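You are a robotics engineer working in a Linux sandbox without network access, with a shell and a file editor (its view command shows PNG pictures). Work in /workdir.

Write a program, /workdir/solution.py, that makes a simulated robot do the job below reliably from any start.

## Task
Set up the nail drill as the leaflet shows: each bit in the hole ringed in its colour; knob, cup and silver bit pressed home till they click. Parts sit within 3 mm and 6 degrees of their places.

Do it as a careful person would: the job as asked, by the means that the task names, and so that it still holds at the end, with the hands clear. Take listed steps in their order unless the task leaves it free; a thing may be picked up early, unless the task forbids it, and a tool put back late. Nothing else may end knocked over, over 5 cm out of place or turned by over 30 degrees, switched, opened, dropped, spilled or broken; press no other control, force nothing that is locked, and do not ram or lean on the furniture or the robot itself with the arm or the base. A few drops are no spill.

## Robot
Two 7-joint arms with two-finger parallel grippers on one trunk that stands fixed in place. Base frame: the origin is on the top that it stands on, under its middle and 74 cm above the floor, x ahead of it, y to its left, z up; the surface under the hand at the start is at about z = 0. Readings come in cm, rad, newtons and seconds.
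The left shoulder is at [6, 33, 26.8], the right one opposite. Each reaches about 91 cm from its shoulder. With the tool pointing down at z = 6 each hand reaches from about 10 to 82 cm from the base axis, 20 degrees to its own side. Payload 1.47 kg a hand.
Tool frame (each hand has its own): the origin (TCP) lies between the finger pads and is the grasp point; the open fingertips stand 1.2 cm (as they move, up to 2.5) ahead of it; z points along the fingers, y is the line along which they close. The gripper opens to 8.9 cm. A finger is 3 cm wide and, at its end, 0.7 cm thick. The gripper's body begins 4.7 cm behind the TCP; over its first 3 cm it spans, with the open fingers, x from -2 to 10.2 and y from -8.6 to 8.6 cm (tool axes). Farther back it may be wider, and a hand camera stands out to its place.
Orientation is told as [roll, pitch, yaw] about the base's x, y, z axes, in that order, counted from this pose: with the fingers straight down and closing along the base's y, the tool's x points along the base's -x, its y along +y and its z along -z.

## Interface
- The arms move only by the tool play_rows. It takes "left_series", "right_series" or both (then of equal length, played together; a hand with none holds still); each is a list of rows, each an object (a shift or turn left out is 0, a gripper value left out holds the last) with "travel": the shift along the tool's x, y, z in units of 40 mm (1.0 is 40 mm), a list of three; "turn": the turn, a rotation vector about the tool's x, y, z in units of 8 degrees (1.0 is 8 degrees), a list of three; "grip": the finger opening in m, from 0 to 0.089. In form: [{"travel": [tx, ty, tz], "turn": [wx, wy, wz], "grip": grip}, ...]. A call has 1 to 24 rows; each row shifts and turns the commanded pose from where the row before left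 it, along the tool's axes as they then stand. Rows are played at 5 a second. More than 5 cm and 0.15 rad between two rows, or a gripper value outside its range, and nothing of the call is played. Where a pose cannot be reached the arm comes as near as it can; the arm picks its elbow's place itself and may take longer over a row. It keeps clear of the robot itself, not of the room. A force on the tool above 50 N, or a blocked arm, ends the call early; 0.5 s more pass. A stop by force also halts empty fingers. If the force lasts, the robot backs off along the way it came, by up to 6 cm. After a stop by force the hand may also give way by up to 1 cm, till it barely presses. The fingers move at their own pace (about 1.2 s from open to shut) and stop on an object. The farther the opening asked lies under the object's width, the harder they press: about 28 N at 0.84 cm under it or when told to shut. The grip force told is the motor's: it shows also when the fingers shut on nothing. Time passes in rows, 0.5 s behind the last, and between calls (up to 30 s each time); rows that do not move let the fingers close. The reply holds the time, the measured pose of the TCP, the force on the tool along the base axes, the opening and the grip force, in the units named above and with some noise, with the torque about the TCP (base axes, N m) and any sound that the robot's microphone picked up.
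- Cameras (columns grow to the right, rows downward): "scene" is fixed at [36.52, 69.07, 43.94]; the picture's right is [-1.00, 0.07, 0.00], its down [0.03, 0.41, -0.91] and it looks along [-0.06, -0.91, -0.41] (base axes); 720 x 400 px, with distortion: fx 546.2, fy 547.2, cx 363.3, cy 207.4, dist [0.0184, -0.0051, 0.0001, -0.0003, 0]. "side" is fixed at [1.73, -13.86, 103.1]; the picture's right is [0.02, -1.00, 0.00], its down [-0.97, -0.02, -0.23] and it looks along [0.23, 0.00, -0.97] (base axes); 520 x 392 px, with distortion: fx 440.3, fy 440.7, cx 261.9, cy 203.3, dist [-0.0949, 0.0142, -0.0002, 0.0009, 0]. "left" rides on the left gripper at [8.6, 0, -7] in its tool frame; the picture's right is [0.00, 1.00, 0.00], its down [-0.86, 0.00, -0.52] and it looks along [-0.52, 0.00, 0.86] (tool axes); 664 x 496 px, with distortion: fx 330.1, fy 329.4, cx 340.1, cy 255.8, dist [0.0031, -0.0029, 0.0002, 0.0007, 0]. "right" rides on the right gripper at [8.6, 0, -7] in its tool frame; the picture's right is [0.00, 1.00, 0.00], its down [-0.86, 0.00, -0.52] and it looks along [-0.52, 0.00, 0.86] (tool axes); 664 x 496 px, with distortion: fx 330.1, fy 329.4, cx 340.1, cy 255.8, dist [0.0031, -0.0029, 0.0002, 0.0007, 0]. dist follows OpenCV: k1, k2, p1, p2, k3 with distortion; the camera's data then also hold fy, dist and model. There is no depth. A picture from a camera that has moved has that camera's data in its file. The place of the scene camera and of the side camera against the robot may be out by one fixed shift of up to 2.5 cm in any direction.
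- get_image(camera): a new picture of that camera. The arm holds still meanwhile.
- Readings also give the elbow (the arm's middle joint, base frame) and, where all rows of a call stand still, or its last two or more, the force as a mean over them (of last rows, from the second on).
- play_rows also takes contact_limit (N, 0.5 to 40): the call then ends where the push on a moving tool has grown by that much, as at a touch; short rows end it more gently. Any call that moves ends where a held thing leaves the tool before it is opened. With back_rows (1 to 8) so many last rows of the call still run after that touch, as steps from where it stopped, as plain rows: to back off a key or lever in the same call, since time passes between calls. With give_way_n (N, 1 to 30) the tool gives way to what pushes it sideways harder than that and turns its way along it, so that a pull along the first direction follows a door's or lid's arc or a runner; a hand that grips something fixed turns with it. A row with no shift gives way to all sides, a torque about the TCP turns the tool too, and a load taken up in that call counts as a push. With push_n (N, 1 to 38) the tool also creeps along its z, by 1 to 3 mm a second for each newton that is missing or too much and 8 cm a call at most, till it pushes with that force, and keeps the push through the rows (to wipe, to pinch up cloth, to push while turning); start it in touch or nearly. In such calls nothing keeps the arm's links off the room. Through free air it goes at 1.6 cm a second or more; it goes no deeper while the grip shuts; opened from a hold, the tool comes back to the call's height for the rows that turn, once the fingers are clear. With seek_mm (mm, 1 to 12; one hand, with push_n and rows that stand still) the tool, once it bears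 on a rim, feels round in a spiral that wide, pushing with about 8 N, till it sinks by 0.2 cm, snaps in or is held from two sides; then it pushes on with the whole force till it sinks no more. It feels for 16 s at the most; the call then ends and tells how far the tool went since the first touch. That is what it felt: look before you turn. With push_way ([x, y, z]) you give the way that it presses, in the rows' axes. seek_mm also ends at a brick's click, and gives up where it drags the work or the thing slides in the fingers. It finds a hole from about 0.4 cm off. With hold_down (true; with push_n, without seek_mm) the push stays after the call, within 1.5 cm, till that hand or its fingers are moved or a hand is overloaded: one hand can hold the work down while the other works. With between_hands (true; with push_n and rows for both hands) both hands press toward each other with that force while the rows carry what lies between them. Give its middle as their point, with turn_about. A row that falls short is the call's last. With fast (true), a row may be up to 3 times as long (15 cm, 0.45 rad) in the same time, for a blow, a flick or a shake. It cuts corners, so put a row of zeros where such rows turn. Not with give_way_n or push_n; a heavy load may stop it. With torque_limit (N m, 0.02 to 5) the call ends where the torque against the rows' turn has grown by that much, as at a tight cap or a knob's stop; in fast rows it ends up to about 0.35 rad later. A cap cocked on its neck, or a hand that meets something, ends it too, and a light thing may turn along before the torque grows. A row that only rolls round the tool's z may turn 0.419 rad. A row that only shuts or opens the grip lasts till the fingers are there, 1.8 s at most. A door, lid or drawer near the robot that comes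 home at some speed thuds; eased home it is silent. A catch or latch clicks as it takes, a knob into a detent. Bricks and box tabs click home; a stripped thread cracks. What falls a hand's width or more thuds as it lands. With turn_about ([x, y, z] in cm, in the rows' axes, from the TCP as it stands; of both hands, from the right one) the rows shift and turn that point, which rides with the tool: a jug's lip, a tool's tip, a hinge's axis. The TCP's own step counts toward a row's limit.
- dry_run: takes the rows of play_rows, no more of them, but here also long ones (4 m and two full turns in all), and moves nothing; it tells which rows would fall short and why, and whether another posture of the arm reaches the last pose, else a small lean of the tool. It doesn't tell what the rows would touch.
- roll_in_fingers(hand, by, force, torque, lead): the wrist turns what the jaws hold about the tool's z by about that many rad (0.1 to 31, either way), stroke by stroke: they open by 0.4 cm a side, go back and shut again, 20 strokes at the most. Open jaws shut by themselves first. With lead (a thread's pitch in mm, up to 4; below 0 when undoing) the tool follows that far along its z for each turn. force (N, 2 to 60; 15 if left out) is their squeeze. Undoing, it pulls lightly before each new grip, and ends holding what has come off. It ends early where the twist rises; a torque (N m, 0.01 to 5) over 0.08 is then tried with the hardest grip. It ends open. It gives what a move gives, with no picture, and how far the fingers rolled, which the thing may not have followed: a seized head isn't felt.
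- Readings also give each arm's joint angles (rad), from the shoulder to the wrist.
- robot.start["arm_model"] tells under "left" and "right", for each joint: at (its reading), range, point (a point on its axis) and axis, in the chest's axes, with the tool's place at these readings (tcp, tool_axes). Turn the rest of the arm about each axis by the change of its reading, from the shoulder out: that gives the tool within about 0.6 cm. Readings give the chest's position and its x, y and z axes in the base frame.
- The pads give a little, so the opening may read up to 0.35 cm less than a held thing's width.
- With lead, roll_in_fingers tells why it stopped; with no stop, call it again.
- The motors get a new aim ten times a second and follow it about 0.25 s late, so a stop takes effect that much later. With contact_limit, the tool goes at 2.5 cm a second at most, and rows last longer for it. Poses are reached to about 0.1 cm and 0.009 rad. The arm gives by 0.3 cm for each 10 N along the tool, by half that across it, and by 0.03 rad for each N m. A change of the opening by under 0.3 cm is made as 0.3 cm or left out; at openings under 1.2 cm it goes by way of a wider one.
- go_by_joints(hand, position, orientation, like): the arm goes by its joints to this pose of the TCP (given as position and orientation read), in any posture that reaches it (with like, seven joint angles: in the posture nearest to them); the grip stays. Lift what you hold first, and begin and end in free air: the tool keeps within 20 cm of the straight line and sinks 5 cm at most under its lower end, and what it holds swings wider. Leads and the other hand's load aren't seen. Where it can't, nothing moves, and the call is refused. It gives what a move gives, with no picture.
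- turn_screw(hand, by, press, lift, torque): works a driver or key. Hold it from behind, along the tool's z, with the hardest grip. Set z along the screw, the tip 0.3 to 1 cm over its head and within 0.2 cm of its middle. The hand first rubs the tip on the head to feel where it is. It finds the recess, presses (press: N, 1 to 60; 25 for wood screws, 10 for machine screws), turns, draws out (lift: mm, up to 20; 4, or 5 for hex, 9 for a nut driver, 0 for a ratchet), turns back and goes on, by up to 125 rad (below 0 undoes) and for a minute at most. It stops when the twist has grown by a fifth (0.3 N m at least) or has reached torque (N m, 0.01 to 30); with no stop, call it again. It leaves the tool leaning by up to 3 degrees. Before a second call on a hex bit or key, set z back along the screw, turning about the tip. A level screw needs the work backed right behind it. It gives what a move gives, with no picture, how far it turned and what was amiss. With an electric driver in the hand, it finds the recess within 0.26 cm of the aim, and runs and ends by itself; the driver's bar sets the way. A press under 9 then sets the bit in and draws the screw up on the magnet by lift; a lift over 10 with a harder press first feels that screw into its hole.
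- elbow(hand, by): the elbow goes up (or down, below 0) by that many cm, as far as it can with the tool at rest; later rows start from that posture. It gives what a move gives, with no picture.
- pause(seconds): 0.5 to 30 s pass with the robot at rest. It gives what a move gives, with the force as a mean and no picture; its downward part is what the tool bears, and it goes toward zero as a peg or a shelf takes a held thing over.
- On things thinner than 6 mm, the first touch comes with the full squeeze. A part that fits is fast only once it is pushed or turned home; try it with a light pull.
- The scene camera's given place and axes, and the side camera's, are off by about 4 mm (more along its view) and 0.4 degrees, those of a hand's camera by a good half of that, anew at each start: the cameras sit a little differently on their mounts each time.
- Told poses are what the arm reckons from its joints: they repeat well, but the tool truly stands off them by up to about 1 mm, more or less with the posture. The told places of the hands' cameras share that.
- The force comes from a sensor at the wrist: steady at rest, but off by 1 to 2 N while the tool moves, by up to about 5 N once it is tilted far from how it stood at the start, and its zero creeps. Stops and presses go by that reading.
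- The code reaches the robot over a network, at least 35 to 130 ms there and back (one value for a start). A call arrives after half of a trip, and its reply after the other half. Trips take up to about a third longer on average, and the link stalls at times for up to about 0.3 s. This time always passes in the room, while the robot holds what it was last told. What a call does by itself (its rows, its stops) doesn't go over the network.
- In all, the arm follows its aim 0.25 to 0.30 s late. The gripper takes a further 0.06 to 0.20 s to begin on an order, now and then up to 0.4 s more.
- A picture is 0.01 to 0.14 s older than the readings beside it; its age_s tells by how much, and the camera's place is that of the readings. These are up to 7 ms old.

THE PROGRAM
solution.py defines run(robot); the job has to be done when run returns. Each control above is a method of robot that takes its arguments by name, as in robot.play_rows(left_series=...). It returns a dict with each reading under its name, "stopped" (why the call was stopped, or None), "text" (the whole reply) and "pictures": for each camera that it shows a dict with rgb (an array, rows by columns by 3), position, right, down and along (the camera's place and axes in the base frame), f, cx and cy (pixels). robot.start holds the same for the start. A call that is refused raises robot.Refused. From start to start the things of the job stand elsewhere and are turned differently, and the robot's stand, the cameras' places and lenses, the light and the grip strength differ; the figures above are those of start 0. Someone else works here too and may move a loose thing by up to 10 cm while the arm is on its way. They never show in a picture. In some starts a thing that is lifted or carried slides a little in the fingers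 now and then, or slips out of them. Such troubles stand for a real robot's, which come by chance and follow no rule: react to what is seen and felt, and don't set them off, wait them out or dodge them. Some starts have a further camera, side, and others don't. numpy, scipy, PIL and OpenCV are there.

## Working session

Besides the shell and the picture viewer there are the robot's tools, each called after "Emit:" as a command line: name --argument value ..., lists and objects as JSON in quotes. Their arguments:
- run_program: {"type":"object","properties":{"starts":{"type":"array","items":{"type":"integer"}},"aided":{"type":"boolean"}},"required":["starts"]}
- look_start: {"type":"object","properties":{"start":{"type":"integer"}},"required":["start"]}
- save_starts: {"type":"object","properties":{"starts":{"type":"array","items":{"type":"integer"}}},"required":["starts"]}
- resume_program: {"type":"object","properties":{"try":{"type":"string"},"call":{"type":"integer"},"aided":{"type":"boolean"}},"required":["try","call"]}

Start 0 reads:
clock: 0.0
left_position: [41.12, 21.27, 31.12]
left_orientation: [0.0, 0.0, 0.001]
left_contact_force: [0.0, 0.0, 0.0]
left_wrist_torque: [0.0, 0.0, 0.0]
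left_width: 8.87
left_gripper_force: 0.1
left_joint angles: [0.656, -0.387, -0.278, 2.168, -0.106, 1.347, -2.717]
left_elbow: [1.79, 38.0, 55.8]
right_position: [36.42, -14.4, 32.48]
right_orientation: [0.002, -0.002, 0.0]
right_contact_force: [0.0, 0.0, 0.0]
right_wrist_torque: [0.0, 0.0, 0.0]
right_width: 8.87
right_gripper_force: 0.0
right_joint angles: [1.073, -0.466, -0.414, 2.166, -0.183, 1.407, -2.412]
right_elbow: [3.59, -41.79, 55.1]
chest position: [-0.01, -0.01, 26.8]
chest axes: [[1.0, 0.0004, 0.0], [-0.0004, 1.0, 0.0], [0.0, 0.0, 1.0]]
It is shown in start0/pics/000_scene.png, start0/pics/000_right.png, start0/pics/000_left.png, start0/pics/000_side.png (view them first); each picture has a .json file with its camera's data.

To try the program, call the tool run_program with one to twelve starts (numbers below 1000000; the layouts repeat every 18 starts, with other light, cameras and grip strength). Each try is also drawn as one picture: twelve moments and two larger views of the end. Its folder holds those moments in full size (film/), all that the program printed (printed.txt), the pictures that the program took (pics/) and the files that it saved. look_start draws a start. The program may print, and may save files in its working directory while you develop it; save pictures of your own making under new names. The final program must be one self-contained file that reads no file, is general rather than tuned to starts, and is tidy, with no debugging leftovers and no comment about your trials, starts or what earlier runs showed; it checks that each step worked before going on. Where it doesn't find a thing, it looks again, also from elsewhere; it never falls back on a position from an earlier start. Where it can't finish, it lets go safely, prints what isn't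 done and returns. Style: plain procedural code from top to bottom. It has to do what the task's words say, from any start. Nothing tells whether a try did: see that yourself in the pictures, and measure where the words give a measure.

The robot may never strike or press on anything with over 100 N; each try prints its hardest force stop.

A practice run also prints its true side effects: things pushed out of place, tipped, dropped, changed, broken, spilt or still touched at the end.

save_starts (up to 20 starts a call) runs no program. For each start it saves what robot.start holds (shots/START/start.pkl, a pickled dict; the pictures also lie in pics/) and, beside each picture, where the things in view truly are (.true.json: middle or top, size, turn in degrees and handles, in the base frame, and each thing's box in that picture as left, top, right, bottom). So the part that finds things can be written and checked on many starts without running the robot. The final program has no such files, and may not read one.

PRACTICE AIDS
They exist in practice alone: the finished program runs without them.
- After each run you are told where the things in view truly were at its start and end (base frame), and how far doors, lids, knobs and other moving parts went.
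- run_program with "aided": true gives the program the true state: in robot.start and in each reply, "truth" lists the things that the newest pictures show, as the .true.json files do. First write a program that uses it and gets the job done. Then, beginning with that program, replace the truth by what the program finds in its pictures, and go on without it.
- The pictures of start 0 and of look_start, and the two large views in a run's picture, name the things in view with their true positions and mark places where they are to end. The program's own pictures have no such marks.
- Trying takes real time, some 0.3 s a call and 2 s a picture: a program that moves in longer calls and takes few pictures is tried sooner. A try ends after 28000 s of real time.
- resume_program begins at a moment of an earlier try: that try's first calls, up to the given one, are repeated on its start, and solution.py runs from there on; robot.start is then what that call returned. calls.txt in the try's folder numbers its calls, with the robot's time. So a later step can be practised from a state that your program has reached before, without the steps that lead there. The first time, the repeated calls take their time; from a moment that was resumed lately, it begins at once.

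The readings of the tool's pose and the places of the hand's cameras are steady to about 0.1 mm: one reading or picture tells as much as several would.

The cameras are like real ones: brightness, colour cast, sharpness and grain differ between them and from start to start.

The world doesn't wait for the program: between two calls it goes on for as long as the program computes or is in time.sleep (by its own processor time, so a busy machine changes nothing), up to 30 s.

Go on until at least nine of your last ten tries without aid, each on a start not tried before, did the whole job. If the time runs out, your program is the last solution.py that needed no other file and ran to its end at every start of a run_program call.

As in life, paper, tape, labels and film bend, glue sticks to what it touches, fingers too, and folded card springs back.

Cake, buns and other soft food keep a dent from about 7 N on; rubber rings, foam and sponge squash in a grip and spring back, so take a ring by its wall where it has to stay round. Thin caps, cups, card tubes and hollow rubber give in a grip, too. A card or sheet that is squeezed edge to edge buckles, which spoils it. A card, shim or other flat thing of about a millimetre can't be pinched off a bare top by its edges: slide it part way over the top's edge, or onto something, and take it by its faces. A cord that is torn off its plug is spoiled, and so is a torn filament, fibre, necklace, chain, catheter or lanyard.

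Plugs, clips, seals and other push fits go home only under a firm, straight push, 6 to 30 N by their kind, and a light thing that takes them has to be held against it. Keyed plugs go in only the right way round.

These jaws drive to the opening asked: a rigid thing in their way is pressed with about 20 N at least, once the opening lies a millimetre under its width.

```bash
cd /workdir; ls -laR . | head -50; cat start0/pics/*.json; nproc; free -g; python3 -c "import cv2, scipy, numpy; print(cv2.__version__, scipy.__version__, numpy.__version__)"
```

```text
.:
total 16
drwxr-xr-x  4 agent agent 4096 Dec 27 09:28 .
drwxr-xr-x 22 root  root  4096 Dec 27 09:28 ..
drwxr-xr-x  2 agent agent 4096 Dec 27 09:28 pics
drwxr-xr-x  3 agent agent 4096 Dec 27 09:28 start0

./pics:
total 8
drwxr-xr-x 2 agent agent 4096 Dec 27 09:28 .
drwxr-xr-x 4 agent agent 4096 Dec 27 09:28 ..

./start0:
total 12
drwxr-xr-x 3 agent agent 4096 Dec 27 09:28 .
drwxr-xr-x 4 agent agent 4096 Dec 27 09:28 ..
drwxr-xr-x 2 agent agent 4096 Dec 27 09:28 pics

./start0/pics:
total 1420
drwxr-xr-x 2 agent agent   4096 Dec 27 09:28 .
drwxr-xr-x 3 agent agent   4096 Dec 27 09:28 ..
-rw-r--r-- 1 agent agent    271 Jan  1  1970 000_left.json
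-rw-r--r-- 1 agent agent 363465 Jan  1  1970 000_left.png
-rw-r--r-- 1 agent agent    265 Jan  1  1970 000_right.json
-rw-r--r-- 1 agent agent 370313 Jan  1  1970 000_right.png
-rw-r--r-- 1 agent agent    274 Jan  1  1970 000_scene.json
-rw-r--r-- 1 agent agent 397048 Jan  1  1970 000_scene.png
-rw-r--r-- 1 agent agent    274 Jan  1  1970 000_side.json
-rw-r--r-- 1 agent agent 294501 Jan  1  1970 000_side.png
{"position": [32.55, 21.25, 38.2], "right": [-0.0003, 1.0, -0.0018], "down": [0.8559, 0.0013, 0.5172], "along": [0.5172, -0.0014, -0.8559], "f": 330.1, "cx": 340.1, "cy": 255.8, "fy": 329.4, "dist": [0.0031, -0.0029, 0.0002, 0.0007, 0], "model": "radial", "age_s": 0.068}{"position": [27.81, -14.43, 39.41], "right": [0.001, 1.0, 0.0005], "down": [0.8555, -0.0011, 0.518], "along": [0.518, 0.0, -0.8555], "f": 330.1, "cx": 340.1, "cy": 255.8, "fy": 329.4, "dist": [0.0031, -0.0029, 0.0002, 0.0007, 0], "model": "radial", "age_s": 0.069}{"position": [36.52, 69.07, 43.94], "right": [-0.9977, 0.0682, 0.0], "down": [0.0282, 0.4124, -0.9105], "along": [-0.0621, -0.9084, -0.4134], "f": 546.2, "cx": 363.3, "cy": 207.4, "fy": 547.2, "dist": [0.0184, -0.0051, 0.0001, -0.0003, 0], "model": "radial", "age_s": 0.062}{"position": [1.73, -13.86, 103.1], "right": [0.0209, -0.9998, 0.0], "down": [-0.9734, -0.0204, -0.2282], "along": [0.2282, 0.0048, -0.9736], "f": 440.3, "cx": 261.9, "cy": 203.3, "fy": 440.7, "dist": [-0.0949, 0.0142, -0.0002, 0.0009, 0], "model": "radial", "age_s": 0.068}2
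               total        used        free      shared  buff/cache   available
Mem:               3           0           3           0           0           3
Swap:              0           0           0
4.12.0 1.16.1 2.3.5
```

View /workdir/start0/pics/000_scene.png

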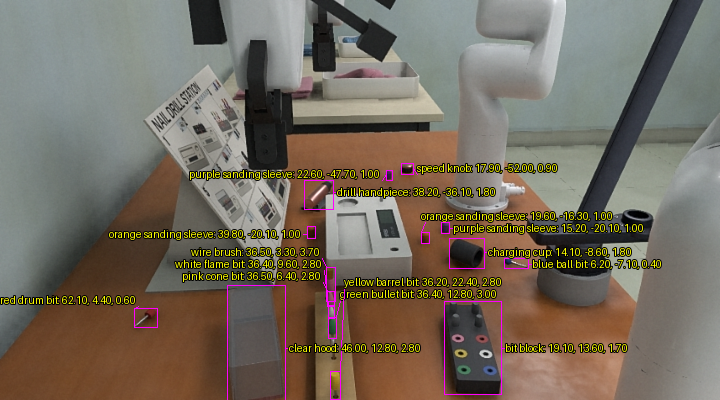

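View /workdir/start0/pics/000_right.png

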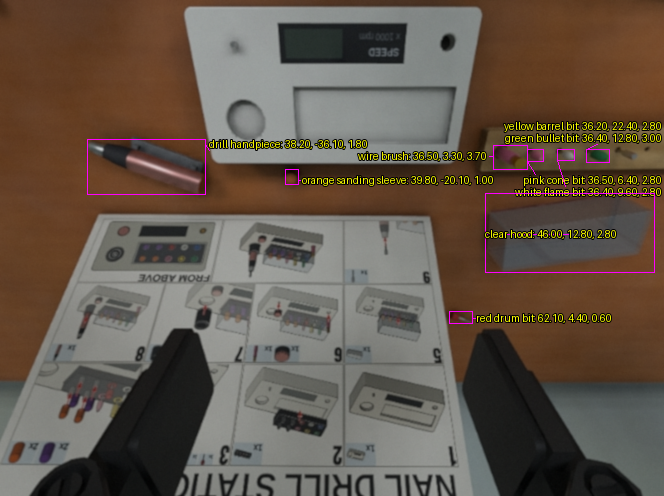

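View /workdir/start0/pics/000_left.png

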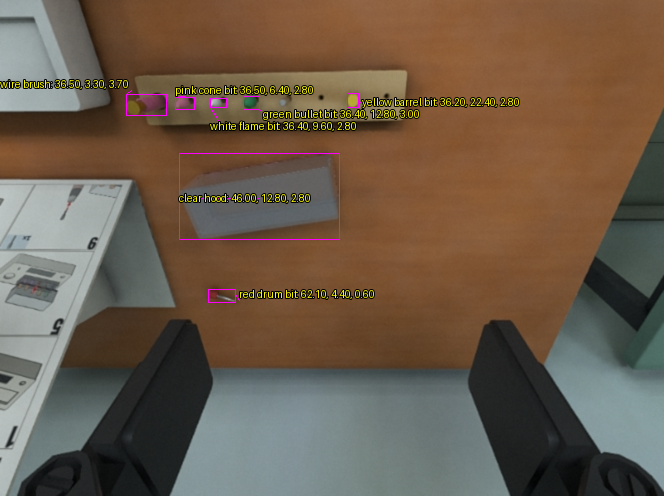

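View /workdir/start0/pics/000_side.png

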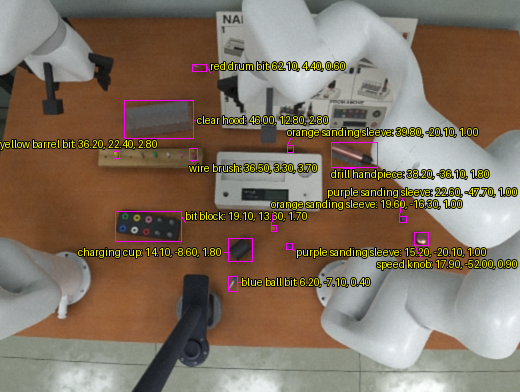

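Emit:
save_starts --starts '[0,1,2,3,4,5,6,7,8,9,10,11,12,13,14,15,16,17]'

```text
shots/0: start.pkl, pics/000_scene.true.json, pics/000_right.true.json, pics/000_left.true.json, pics/000_side.true.json
shots/1: start.pkl, pics/000_scene.true.json, pics/000_right.true.json, pics/000_left.true.json, pics/000_side.true.json
shots/2: start.pkl, pics/000_scene.true.json, pics/000_right.true.json, pics/000_left.true.json, pics/000_side.true.json
shots/3: start.pkl, pics/000_scene.true.json, pics/000_right.true.json, pics/000_left.true.json, pics/000_side.true.json
shots/4: start.pkl, pics/000_scene.true.json, pics/000_right.true.json, pics/000_left.true.json, pics/000_side.true.json
shots/5: start.pkl, pics/000_scene.true.json, pics/000_right.true.json, pics/000_left.true.json, pics/000_side.true.json
shots/6: start.pkl, pics/000_scene.true.json, pics/000_right.true.json, pics/000_left.true.json, pics/000_side.true.json
shots/7: start.pkl, pics/000_scene.true.json, pics/000_right.true.json, pics/000_left.true.json, pics/000_side.true.json
shots/8: start.pkl, pics/000_scene.true.json, pics/000_right.true.json, pics/000_left.true.json, pics/000_side.true.json
shots/9: start.pkl, pics/000_scene.true.json, pics/000_right.true.json, pics/000_left.true.json, pics/000_side.true.json
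shots/10: start.pkl, pics/000_scene.true.json, pics/000_right.true.json, pics/000_left.true.json, pics/000_side.true.json
shots/11: start.pkl, pics/000_scene.true.json, pics/000_right.true.json, pics/000_left.true.json, pics/000_side.true.json
shots/12: start.pkl, pics/000_scene.true.json, pics/000_right.true.json, pics/000_left.true.json, pics/000_side.true.json
shots/13: start.pkl, pics/000_scene.true.json, pics/000_right.true.json, pics/000_left.true.json, pics/000_side.true.json
shots/14: start.pkl, pics/000_scene.true.json, pics/000_right.true.json, pics/000_left.true.json, pics/000_side.true.json
shots/15: start.pkl, pics/000_scene.true.json, pics/000_right.true.json, pics/000_left.true.json, pics/000_side.true.json
shots/16: start.pkl, pics/000_scene.true.json, pics/000_right.true.json, pics/000_left.true.json, pics/000_side.true.json
shots/17: start.pkl, pics/000_scene.true.json, pics/000_right.true.json, pics/000_left.true.json, pics/000_side.true.json
```

```bash
cd /workdir; ls -R shots/0; for f in shots/0/pics/*.true.json; do echo $f; cat $f; echo; done; python3 -c "
import pickle
s=pickle.load(open('shots/0/start.pkl','rb'))
for k,v in s.items():
    if k=='pictures':
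        for c,p in v.items(): print(c,{a:(b if a!='rgb' else b.shape) for a,b in p.items()})
    else: print(k,repr(v))
"
```

```text
shots/0:
pics
start.pkl

shots/0/pics:
000_left.json
000_left.png
000_left.true.json
000_right.json
000_right.png
000_right.true.json
000_scene.json
000_scene.png
000_scene.true.json
000_side.json
000_side.png
000_side.true.json
shots/0/pics/000_left.true.json
{"time_s": 0.0, "things": [{"name": "bit block", "centre": [19.1, 13.6, 1.7], "size": [15.0, 5.0, 3.4], "yaw": -96.0, "tilt": 0, "foot_top_z": [0.0, 3.4]}, {"name": "green bullet bit", "centre": [36.4, 12.8, 3.0], "size": [1.0, 1.0, 4.7], "yaw": 91.0, "tilt": 3, "foot_top_z": [0.6, 5.3], "box": [243, 96, 259, 109]}, {"name": "yellow barrel bit", "centre": [36.2, 22.4, 2.8], "size": [1.0, 1.0, 4.4], "yaw": 91.0, "tilt": 3, "foot_top_z": [0.6, 5.0], "box": [347, 93, 358, 107]}, {"name": "pink cone bit", "centre": [36.5, 6.4, 2.8], "size": [0.9, 0.9, 4.3], "yaw": 91.0, "tilt": 3, "foot_top_z": [0.6, 4.9], "box": [175, 97, 194, 109]}, {"name": "blue ball bit", "centre": [6.2, -7.1, 0.4], "size": [1.1, 1.1, 3.7], "yaw": 63.0, "tilt": 82, "foot_top_z": [-0.4, 1.2]}, {"name": "white flame bit", "centre": [36.4, 9.6, 2.8], "size": [0.8, 0.8, 4.4], "yaw": 91.0, "tilt": 3, "foot_top_z": [0.6, 5.0], "box": [210, 98, 226, 107]}, {"name": "red drum bit", "centre": [62.1, 4.4, 0.6], "size": [1.2, 1.2, 3.7], "yaw": -24.0, "tilt": 90, "foot_top_z": [0.0, 1.2], "box": [208, 289, 235, 302]}, {"name": "wire brush", "centre": [36.5, 3.3, 3.7], "size": [1.2, 1.2, 6.2], "yaw": 91.0, "tilt": 0, "foot_top_z": [0.6, 6.8], "box": [126, 94, 166, 115]}, {"name": "orange sanding sleeve", "centre": [39.8, -20.1, 1.0], "size": [1.3, 1.3, 1.9], "yaw": 155.0, "tilt": 0, "foot_top_z": [0.0, 1.9]}, {"name": "orange sanding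 sleeve", "centre": [19.6, -16.3, 1.0], "size": [1.3, 1.3, 1.9], "yaw": 48.0, "tilt": 0, "foot_top_z": [0.0, 1.9]}, {"name": "purple sanding sleeve", "centre": [15.2, -20.1, 1.0], "size": [1.3, 1.3, 1.9], "yaw": 161.0, "tilt": 0, "foot_top_z": [0.0, 1.9]}, {"name": "purple sanding sleeve", "centre": [22.6, -47.7, 1.0], "size": [1.3, 1.3, 1.9], "yaw": 38.0, "tilt": 0, "foot_top_z": [0.0, 1.9]}, {"name": "clear hood", "centre": [46.0, 12.8, 2.8], "size": [15.7, 5.7, 5.5], "yaw": -81.0, "tilt": 0, "foot_top_z": [0.0, 5.5], "box": [179, 153, 339, 239]}, {"name": "drill handpiece", "centre": [38.2, -36.1, 1.8], "size": [2.4, 2.4, 12.0], "yaw": -21.0, "tilt": 90, "foot_top_z": [0.4, 3.2]}, {"name": "speed knob", "centre": [17.9, -52.0, 0.9], "size": [2.8, 2.8, 1.7], "yaw": 120.0, "tilt": 0, "foot_top_z": [0.0, 1.7]}, {"name": "charging cup", "centre": [14.1, -8.6, 1.8], "size": [3.6, 3.6, 4.4], "yaw": -48.0, "tilt": 90, "foot_top_z": [0.0, 3.6]}]}
shots/0/pics/000_right.true.json
{"time_s": 0.0, "things": [{"name": "bit block", "centre": [19.1, 13.6, 1.7], "size": [15.0, 5.0, 3.4], "yaw": -96.0, "tilt": 0, "foot_top_z": [0.0, 3.4]}, {"name": "green bullet bit", "centre": [36.4, 12.8, 3.0], "size": [1.0, 1.0, 4.7], "yaw": 91.0, "tilt": 3, "foot_top_z": [0.6, 5.3], "box": [586, 149, 609, 162]}, {"name": "yellow barrel bit", "centre": [36.2, 22.4, 2.8], "size": [1.0, 1.0, 4.4], "yaw": 91.0, "tilt": 3, "foot_top_z": [0.6, 5.0], "box": [673, 147, 687, 158]}, {"name": "pink cone bit", "centre": [36.5, 6.4, 2.8], "size": [0.9, 0.9, 4.3], "yaw": 91.0, "tilt": 3, "foot_top_z": [0.6, 4.9], "box": [527, 149, 543, 161]}, {"name": "blue ball bit", "centre": [6.2, -7.1, 0.4], "size": [1.1, 1.1, 3.7], "yaw": 63.0, "tilt": 82, "foot_top_z": [-0.4, 1.2]}, {"name": "white flame bit", "centre":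 [36.4, 9.6, 2.8], "size": [0.8, 0.8, 4.4], "yaw": 91.0, "tilt": 3, "foot_top_z": [0.6, 5.0], "box": [557, 149, 574, 160]}, {"name": "red drum bit", "centre": [62.1, 4.4, 0.6], "size": [1.2, 1.2, 3.7], "yaw": -24.0, "tilt": 90, "foot_top_z": [0.0, 1.2], "box": [449, 311, 472, 323]}, {"name": "wire brush", "centre": [36.5, 3.3, 3.7], "size": [1.2, 1.2, 6.2], "yaw": 91.0, "tilt": 0, "foot_top_z": [0.6, 6.8], "box": [493, 145, 527, 169]}, {"name": "orange sanding sleeve", "centre": [39.8, -20.1, 1.0], "size": [1.3, 1.3, 1.9], "yaw": 155.0, "tilt": 0, "foot_top_z": [0.0, 1.9], "box": [285, 169, 298, 184]}, {"name": "orange sanding sleeve", "centre": [19.6, -16.3, 1.0], "size": [1.3, 1.3, 1.9], "yaw": 48.0, "tilt": 0, "foot_top_z": [0.0, 1.9]}, {"name": "purple sanding sleeve", "centre": [15.2, -20.1, 1.0], "size": [1.3, 1.3, 1.9], "yaw": 161.0, "tilt": 0, "foot_top_z": [0.0, 1.9]}, {"name": "purple sanding sleeve", "centre": [22.6, -47.7, 1.0], "size": [1.3, 1.3, 1.9], "yaw": 38.0, "tilt": 0, "foot_top_z": [0.0, 1.9]}, {"name": "clear hood", "centre": [46.0, 12.8, 2.8], "size": [15.7, 5.7, 5.5], "yaw": -81.0, "tilt": 0, "foot_top_z": [0.0, 5.5], "box": [485, 193, 654, 272]}, {"name": "drill handpiece", "centre": [38.2, -36.1, 1.8], "size": [2.4, 2.4, 12.0], "yaw": -21.0, "tilt": 90, "foot_top_z": [0.4, 3.2], "box": [87, 139, 205, 194]}, {"name": "speed knob", "centre": [17.9, -52.0, 0.9], "size": [2.8, 2.8, 1.7], "yaw": 120.0, "tilt": 0, "foot_top_z": [0.0, 1.7]}, {"name": "charging cup", "centre": [14.1, -8.6, 1.8], "size": [3.6, 3.6, 4.4], "yaw": -48.0, "tilt": 90, "foot_top_z": [0.0, 3.6]}]}
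shots/0/pics/000_scene.true.json
{"time_s": 0.0, "things": [{"name": "bit block", "centre": [19.1, 13.6, 1.7], "size": [15.0, 5.0, 3.4], "yaw": -96.0, "tilt": 0, "foot_top_z": [0.0, 3.4], "box": [444, 301, 501, 394]}, {"name": "green bullet bit", "centre": [36.4, 12.8, 3.0], "size": [1.0, 1.0, 4.7], "yaw": 91.0, "tilt": 3, "foot_top_z": [0.6, 5.3], "box": [328, 317, 336, 338]}, {"name": "yellow barrel bit", "centre": [36.2, 22.4, 2.8], "size": [1.0, 1.0, 4.4], "yaw": 91.0, "tilt": 3, "foot_top_z": [0.6, 5.0], "box": [330, 371, 340, 399]}, {"name": "pink cone bit", "centre": [36.5, 6.4, 2.8], "size": [0.9, 0.9, 4.3], "yaw": 91.0, "tilt": 3, "foot_top_z": [0.6, 4.9], "box": [327, 291, 334, 306]}, {"name": "blue ball bit", "centre": [6.2, -7.1, 0.4], "size": [1.1, 1.1, 3.7], "yaw": 63.0, "tilt": 82, "foot_top_z": [-0.4, 1.2], "box": [504, 258, 528, 268]}, {"name": "white flame bit", "centre": [36.4, 9.6, 2.8], "size": [0.8, 0.8, 4.4], "yaw": 91.0, "tilt": 3, "foot_top_z": [0.6, 5.0], "box": [328, 305, 334, 318]}, {"name": "red drum bit", "centre": [62.1, 4.4, 0.6], "size": [1.2, 1.2, 3.7], "yaw": -24.0, "tilt": 90, "foot_top_z": [0.0, 1.2], "box": [134, 308, 157, 327]}, {"name": "wire brush", "centre": [36.5, 3.3, 3.7], "size": [1.2, 1.2, 6.2], "yaw": 91.0, "tilt": 0, "foot_top_z": [0.6, 6.8], "box": [326, 267, 335, 301]}, {"name": "orange sanding sleeve", "centre": [39.8, -20.1, 1.0], "size": [1.3, 1.3, 1.9], "yaw": 155.0, "tilt": 0, "foot_top_z": [0.0, 1.9], "box": [307, 226, 315, 238]}, {"name": "orange sanding sleeve", "centre": [19.6, -16.3, 1.0], "size": [1.3, 1.3, 1.9], "yaw": 48.0, "tilt": 0, "foot_top_z": [0.0, 1.9], "box": [421, 232, 429, 243]}, {"name": "purple sanding sleeve", "centre": [15.2, -20.1, 1.0], "size": [1.3, 1.3, 1.9], "yaw": 161.0, "tilt": 0, "foot_top_z":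 [0.0, 1.9], "box": [441, 222, 449, 233]}, {"name": "purple sanding sleeve", "centre": [22.6, -47.7, 1.0], "size": [1.3, 1.3, 1.9], "yaw": 38.0, "tilt": 0, "foot_top_z": [0.0, 1.9], "box": [386, 170, 392, 180]}, {"name": "clear hood", "centre": [46.0, 12.8, 2.8], "size": [15.7, 5.7, 5.5], "yaw": -81.0, "tilt": 0, "foot_top_z": [0.0, 5.5], "box": [227, 285, 285, 406]}, {"name": "drill handpiece", "centre": [38.2, -36.1, 1.8], "size": [2.4, 2.4, 12.0], "yaw": -21.0, "tilt": 90, "foot_top_z": [0.4, 3.2], "box": [304, 180, 333, 209]}, {"name": "speed knob", "centre": [17.9, -52.0, 0.9], "size": [2.8, 2.8, 1.7], "yaw": 120.0, "tilt": 0, "foot_top_z": [0.0, 1.7], "box": [401, 163, 413, 174]}, {"name": "charging cup", "centre": [14.1, -8.6, 1.8], "size": [3.6, 3.6, 4.4], "yaw": -48.0, "tilt": 90, "foot_top_z": [0.0, 3.6], "box": [449, 238, 484, 268]}]}
shots/0/pics/000_side.true.json
{"time_s": 0.0, "things": [{"name": "bit block", "centre": [19.1, 13.6, 1.7], "size": [15.0, 5.0, 3.4], "yaw": -96.0, "tilt": 0, "foot_top_z": [0.0, 3.4], "box": [115, 211, 181, 241]}, {"name": "green bullet bit", "centre": [36.4, 12.8, 3.0], "size": [1.0, 1.0, 4.7], "yaw": 91.0, "tilt": 3, "foot_top_z": [0.6, 5.3]}, {"name": "yellow barrel bit", "centre": [36.2, 22.4, 2.8], "size": [1.0, 1.0, 4.4], "yaw": 91.0, "tilt": 3, "foot_top_z": [0.6, 5.0], "box": [113, 151, 119, 158]}, {"name": "pink cone bit", "centre": [36.5, 6.4, 2.8], "size": [0.9, 0.9, 4.3], "yaw": 91.0, "tilt": 3, "foot_top_z": [0.6, 4.9]}, {"name": "blue ball bit", "centre": [6.2, -7.1, 0.4], "size": [1.1, 1.1, 3.7], "yaw": 63.0, "tilt": 82, "foot_top_z": [-0.4, 1.2], "box": [228, 276, 237, 291]}, {"name": "white flame bit", "centre": [36.4, 9.6, 2.8], "size": [0.8, 0.8, 4.4], "yaw": 91.0, "tilt": 3, "foot_top_z": [0.6, 5.0]}, {"name":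 "red drum bit", "centre": [62.1, 4.4, 0.6], "size": [1.2, 1.2, 3.7], "yaw": -24.0, "tilt": 90, "foot_top_z": [0.0, 1.2], "box": [192, 64, 206, 71]}, {"name": "wire brush", "centre": [36.5, 3.3, 3.7], "size": [1.2, 1.2, 6.2], "yaw": 91.0, "tilt": 0, "foot_top_z": [0.6, 6.8], "box": [189, 148, 197, 160]}, {"name": "orange sanding sleeve", "centre": [39.8, -20.1, 1.0], "size": [1.3, 1.3, 1.9], "yaw": 155.0, "tilt": 0, "foot_top_z": [0.0, 1.9], "box": [287, 145, 293, 152]}, {"name": "orange sanding sleeve", "centre": [19.6, -16.3, 1.0], "size": [1.3, 1.3, 1.9], "yaw": 48.0, "tilt": 0, "foot_top_z": [0.0, 1.9], "box": [271, 225, 276, 231]}, {"name": "purple sanding sleeve", "centre": [15.2, -20.1, 1.0], "size": [1.3, 1.3, 1.9], "yaw": 161.0, "tilt": 0, "foot_top_z": [0.0, 1.9], "box": [286, 243, 292, 249]}, {"name": "purple sanding sleeve", "centre": [22.6, -47.7, 1.0], "size": [1.3, 1.3, 1.9], "yaw": 38.0, "tilt": 0, "foot_top_z": [0.0, 1.9], "box": [399, 216, 406, 222]}, {"name": "clear hood", "centre": [46.0, 12.8, 2.8], "size": [15.7, 5.7, 5.5], "yaw": -81.0, "tilt": 0, "foot_top_z": [0.0, 5.5], "box": [124, 100, 193, 138]}, {"name": "drill handpiece", "centre": [38.2, -36.1, 1.8], "size": [2.4, 2.4, 12.0], "yaw": -21.0, "tilt": 90, "foot_top_z": [0.4, 3.2], "box": [331, 142, 377, 167]}, {"name": "speed knob", "centre": [17.9, -52.0, 0.9], "size": [2.8, 2.8, 1.7], "yaw": 120.0, "tilt": 0, "foot_top_z": [0.0, 1.7], "box": [414, 232, 428, 245]}, {"name": "charging cup", "centre": [14.1, -8.6, 1.8], "size": [3.6, 3.6, 4.4], "yaw": -48.0, "tilt": 90, "foot_top_z": [0.0, 3.6], "box": [228, 238, 252, 261]}]}
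stopped None
text 'clock: 0.0\nleft_position: [41.12, 21.27, 31.12]\nleft_orientation: [0.0, 0.0, 0.001]\nleft_contact_force: [0.0, 0.0, 0.0]\nleft_wrist_torque: [0.0, 0.0, 0.0]\nleft_width: 8.87\nleft_gripper_force: 0.1\nleft_joint angles: [0.656, -0.387, -0.278, 2.168, -0.106, 1.347, -2.717]\nleft_elbow: [1.79, 38.0, 55.8]\nright_position: [36.42, -14.4, 32.48]\nright_orientation: [0.002, -0.002, 0.0]\nright_contact_force: [0.0, 0.0, 0.0]\nright_wrist_torque: [0.0, 0.0, 0.0]\nright_width: 8.87\nright_gripper_force: 0.0\nright_joint angles: [1.073, -0.466, -0.414, 2.166, -0.183, 1.407, -2.412]\nright_elbow: [3.59, -41.79, 55.1]\nchest position: [-0.01, -0.01, 26.8]\nchest axes: [[1.0, 0.0004, 0.0], [-0.0004, 1.0, 0.0], [0.0, 0.0, 1.0]]'
clock 0.0
left_position [41.12, 21.27, 31.12]
left_orientation [0.0, 0.0, 0.001]
left_contact_force [0.0, 0.0, 0.0]
left_wrist_torque [0.0, 0.0, 0.0]
left_width 8.87
left_gripper_force 0.1
left_joint angles [0.656, -0.387, -0.278, 2.168, -0.106, 1.347, -2.717]
left_elbow [1.79, 38.0, 55.8]
right_position [36.42, -14.4, 32.48]
right_orientation [0.002, -0.002, 0.0]
right_contact_force [0.0, 0.0, 0.0]
right_wrist_torque [0.0, 0.0, 0.0]
right_width 8.87
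right_gripper_force 0.0
right_joint angles [1.073, -0.466, -0.414, 2.166, -0.183, 1.407, -2.412]
right_elbow [3.59, -41.79, 55.1]
chest position [-0.01, -0.01, 26.8]
chest axes [[1.0, 0.0004, 0.0], [-0.0004, 1.0, 0.0], [0.0, 0.0, 1.0]]
scene {'position': array([36.52, 69.07, 43.94]), 'right': array([-0.9977,  0.0682,  0.    ]), 'down': array([ 0.0282,  0.4124, -0.9105]), 'along': array([-0.0621, -0.9084, -0.4134]), 'f': 546.2, 'cx': 363.3, 'cy': 207.4, 'fy': 547.2, 'dist': array([ 0.0184, -0.0051,  0.0001, -0.0003,  0.    ]), 'model': 'radial', 'age_s': 0.062, 'rgb': (400, 720, 3)}
right {'position': array([ 27.81, -14.43,  39.41]), 'right': array([1.e-03, 1.e+00, 5.e-04]), 'down': array([ 0.8555, -0.0011,  0.518 ]), 'along': array([ 0.518 ,  0.    , -0.8555]), 'f': 330.1, 'cx': 340.1, 'cy': 255.8, 'fy': 329.4, 'dist': array([ 0.0031, -0.0029,  0.0002,  0.0007,  0.    ]), 'model': 'radial', 'age_s': 0.069, 'rgb': (496, 664, 3)}
left {'position': array([32.55, 21.25, 38.2 ]), 'right': array([-3.0e-04,  1.0e+00, -1.8e-03]), 'down': array([0.8559, 0.0013, 0.5172]), 'along': array([ 0.5172, -0.0014, -0.8559]), 'f': 330.1, 'cx': 340.1, 'cy': 255.8, 'fy': 329.4, 'dist': array([ 0.0031, -0.0029,  0.0002,  0.0007,  0.    ]), 'model': 'radial', 'age_s': 0.068, 'rgb': (496, 664, 3)}
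side {'position': array([  1.73, -13.86, 103.1 ]), 'right': array([ 0.0209, -0.9998,  0.    ]), 'down': array([-0.9734, -0.0204, -0.2282]), 'along': array([ 0.2282,  0.0048, -0.9736]), 'f': 440.3, 'cx': 261.9, 'cy': 203.3, 'fy': 440.7, 'dist': array([-0.0949,  0.0142, -0.0002,  0.0009,  0.    ]), 'model': 'radial', 'age_s': 0.068, 'rgb': (392, 520, 3)}
arm_model {'left': {'at': [0.65642, -0.38694, -0.27716, 2.16805, -0.10559, 1.34774, -2.71835], 'range': [[-3.05433, 3.05433], [-2.02458, 2.05949], [-3.05433, 3.05433], [-0.05236, 3.15905], [-3.05433, 3.05433], [-1.65806, 3.10669], [-3.05433, 3.05433]], 'point': [[6.0, 33.0, 0.0], [6.0, 33.0, 0.0], [-2.76, 39.75, 27.14], [1.82, 38.03, 29.04], [34.18, 24.39, 29.0], [34.18, 24.39, 29.0], [41.12, 21.27, 19.31]], 'axis': [[0.0, 0.0, -1.0], [0.6103, 0.7921, 0.0], [0.2989, -0.2303, -0.9261], [0.3864, 0.9166, -0.1032], [-0.8896, 0.3999, 0.2206], [0.4099, 0.9121, -0.0004], [-0.0005, 0.0006, 1.0]], 'slides': [False, False, False, False, False, False, False], 'tcp': [41.12, 21.26, 4.33], 'tool_axes': [[-1.0, -0.0009, -0.0005], [-0.0009, 1.0, -0.0006], [0.0005, -0.0006, -1.0]]}, 'right': {'at': [1.0732, -0.46565, -0.41434, 2.16595, -0.18396, 1.40726, -2.41257], 'range': [[-3.05433, 3.05433], [-2.02458, 2.05949], [-3.05433, 3.05433], [-0.05236, 3.15905], [-3.05433, 3.05433], [-1.65806, 3.10669], [-3.05433, 3.05433]], 'point': [[6.0, -33.0, 0.0], [6.0, -33.0, 0.0], [-0.28, -44.56, 26.18], [3.63, -41.8, 28.34], [30.71, -19.53, 30.36], [30.71, -19.53, 30.36], [36.39, -14.45, 20.68]], 'axis': [[0.0, 0.0, 1.0], [-0.8788, 0.4772, 0.0], [-0.2143, -0.3946, 0.8935], [-0.6327, 0.753, 0.1808], [0.7363, 0.6573, -0.1607], [-0.6659, 0.746, 0.0003], [0.0015, 0.0017, -1.0]], 'slides': [False, False, False, False, False, False, False], 'tcp': [36.41, -14.43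, 5.7], 'tool_axes': [[-1.0, 0.0004, -0.0015], [0.0003, 1.0, 0.0017], [0.0015, 0.0017, -1.0]]}}
```

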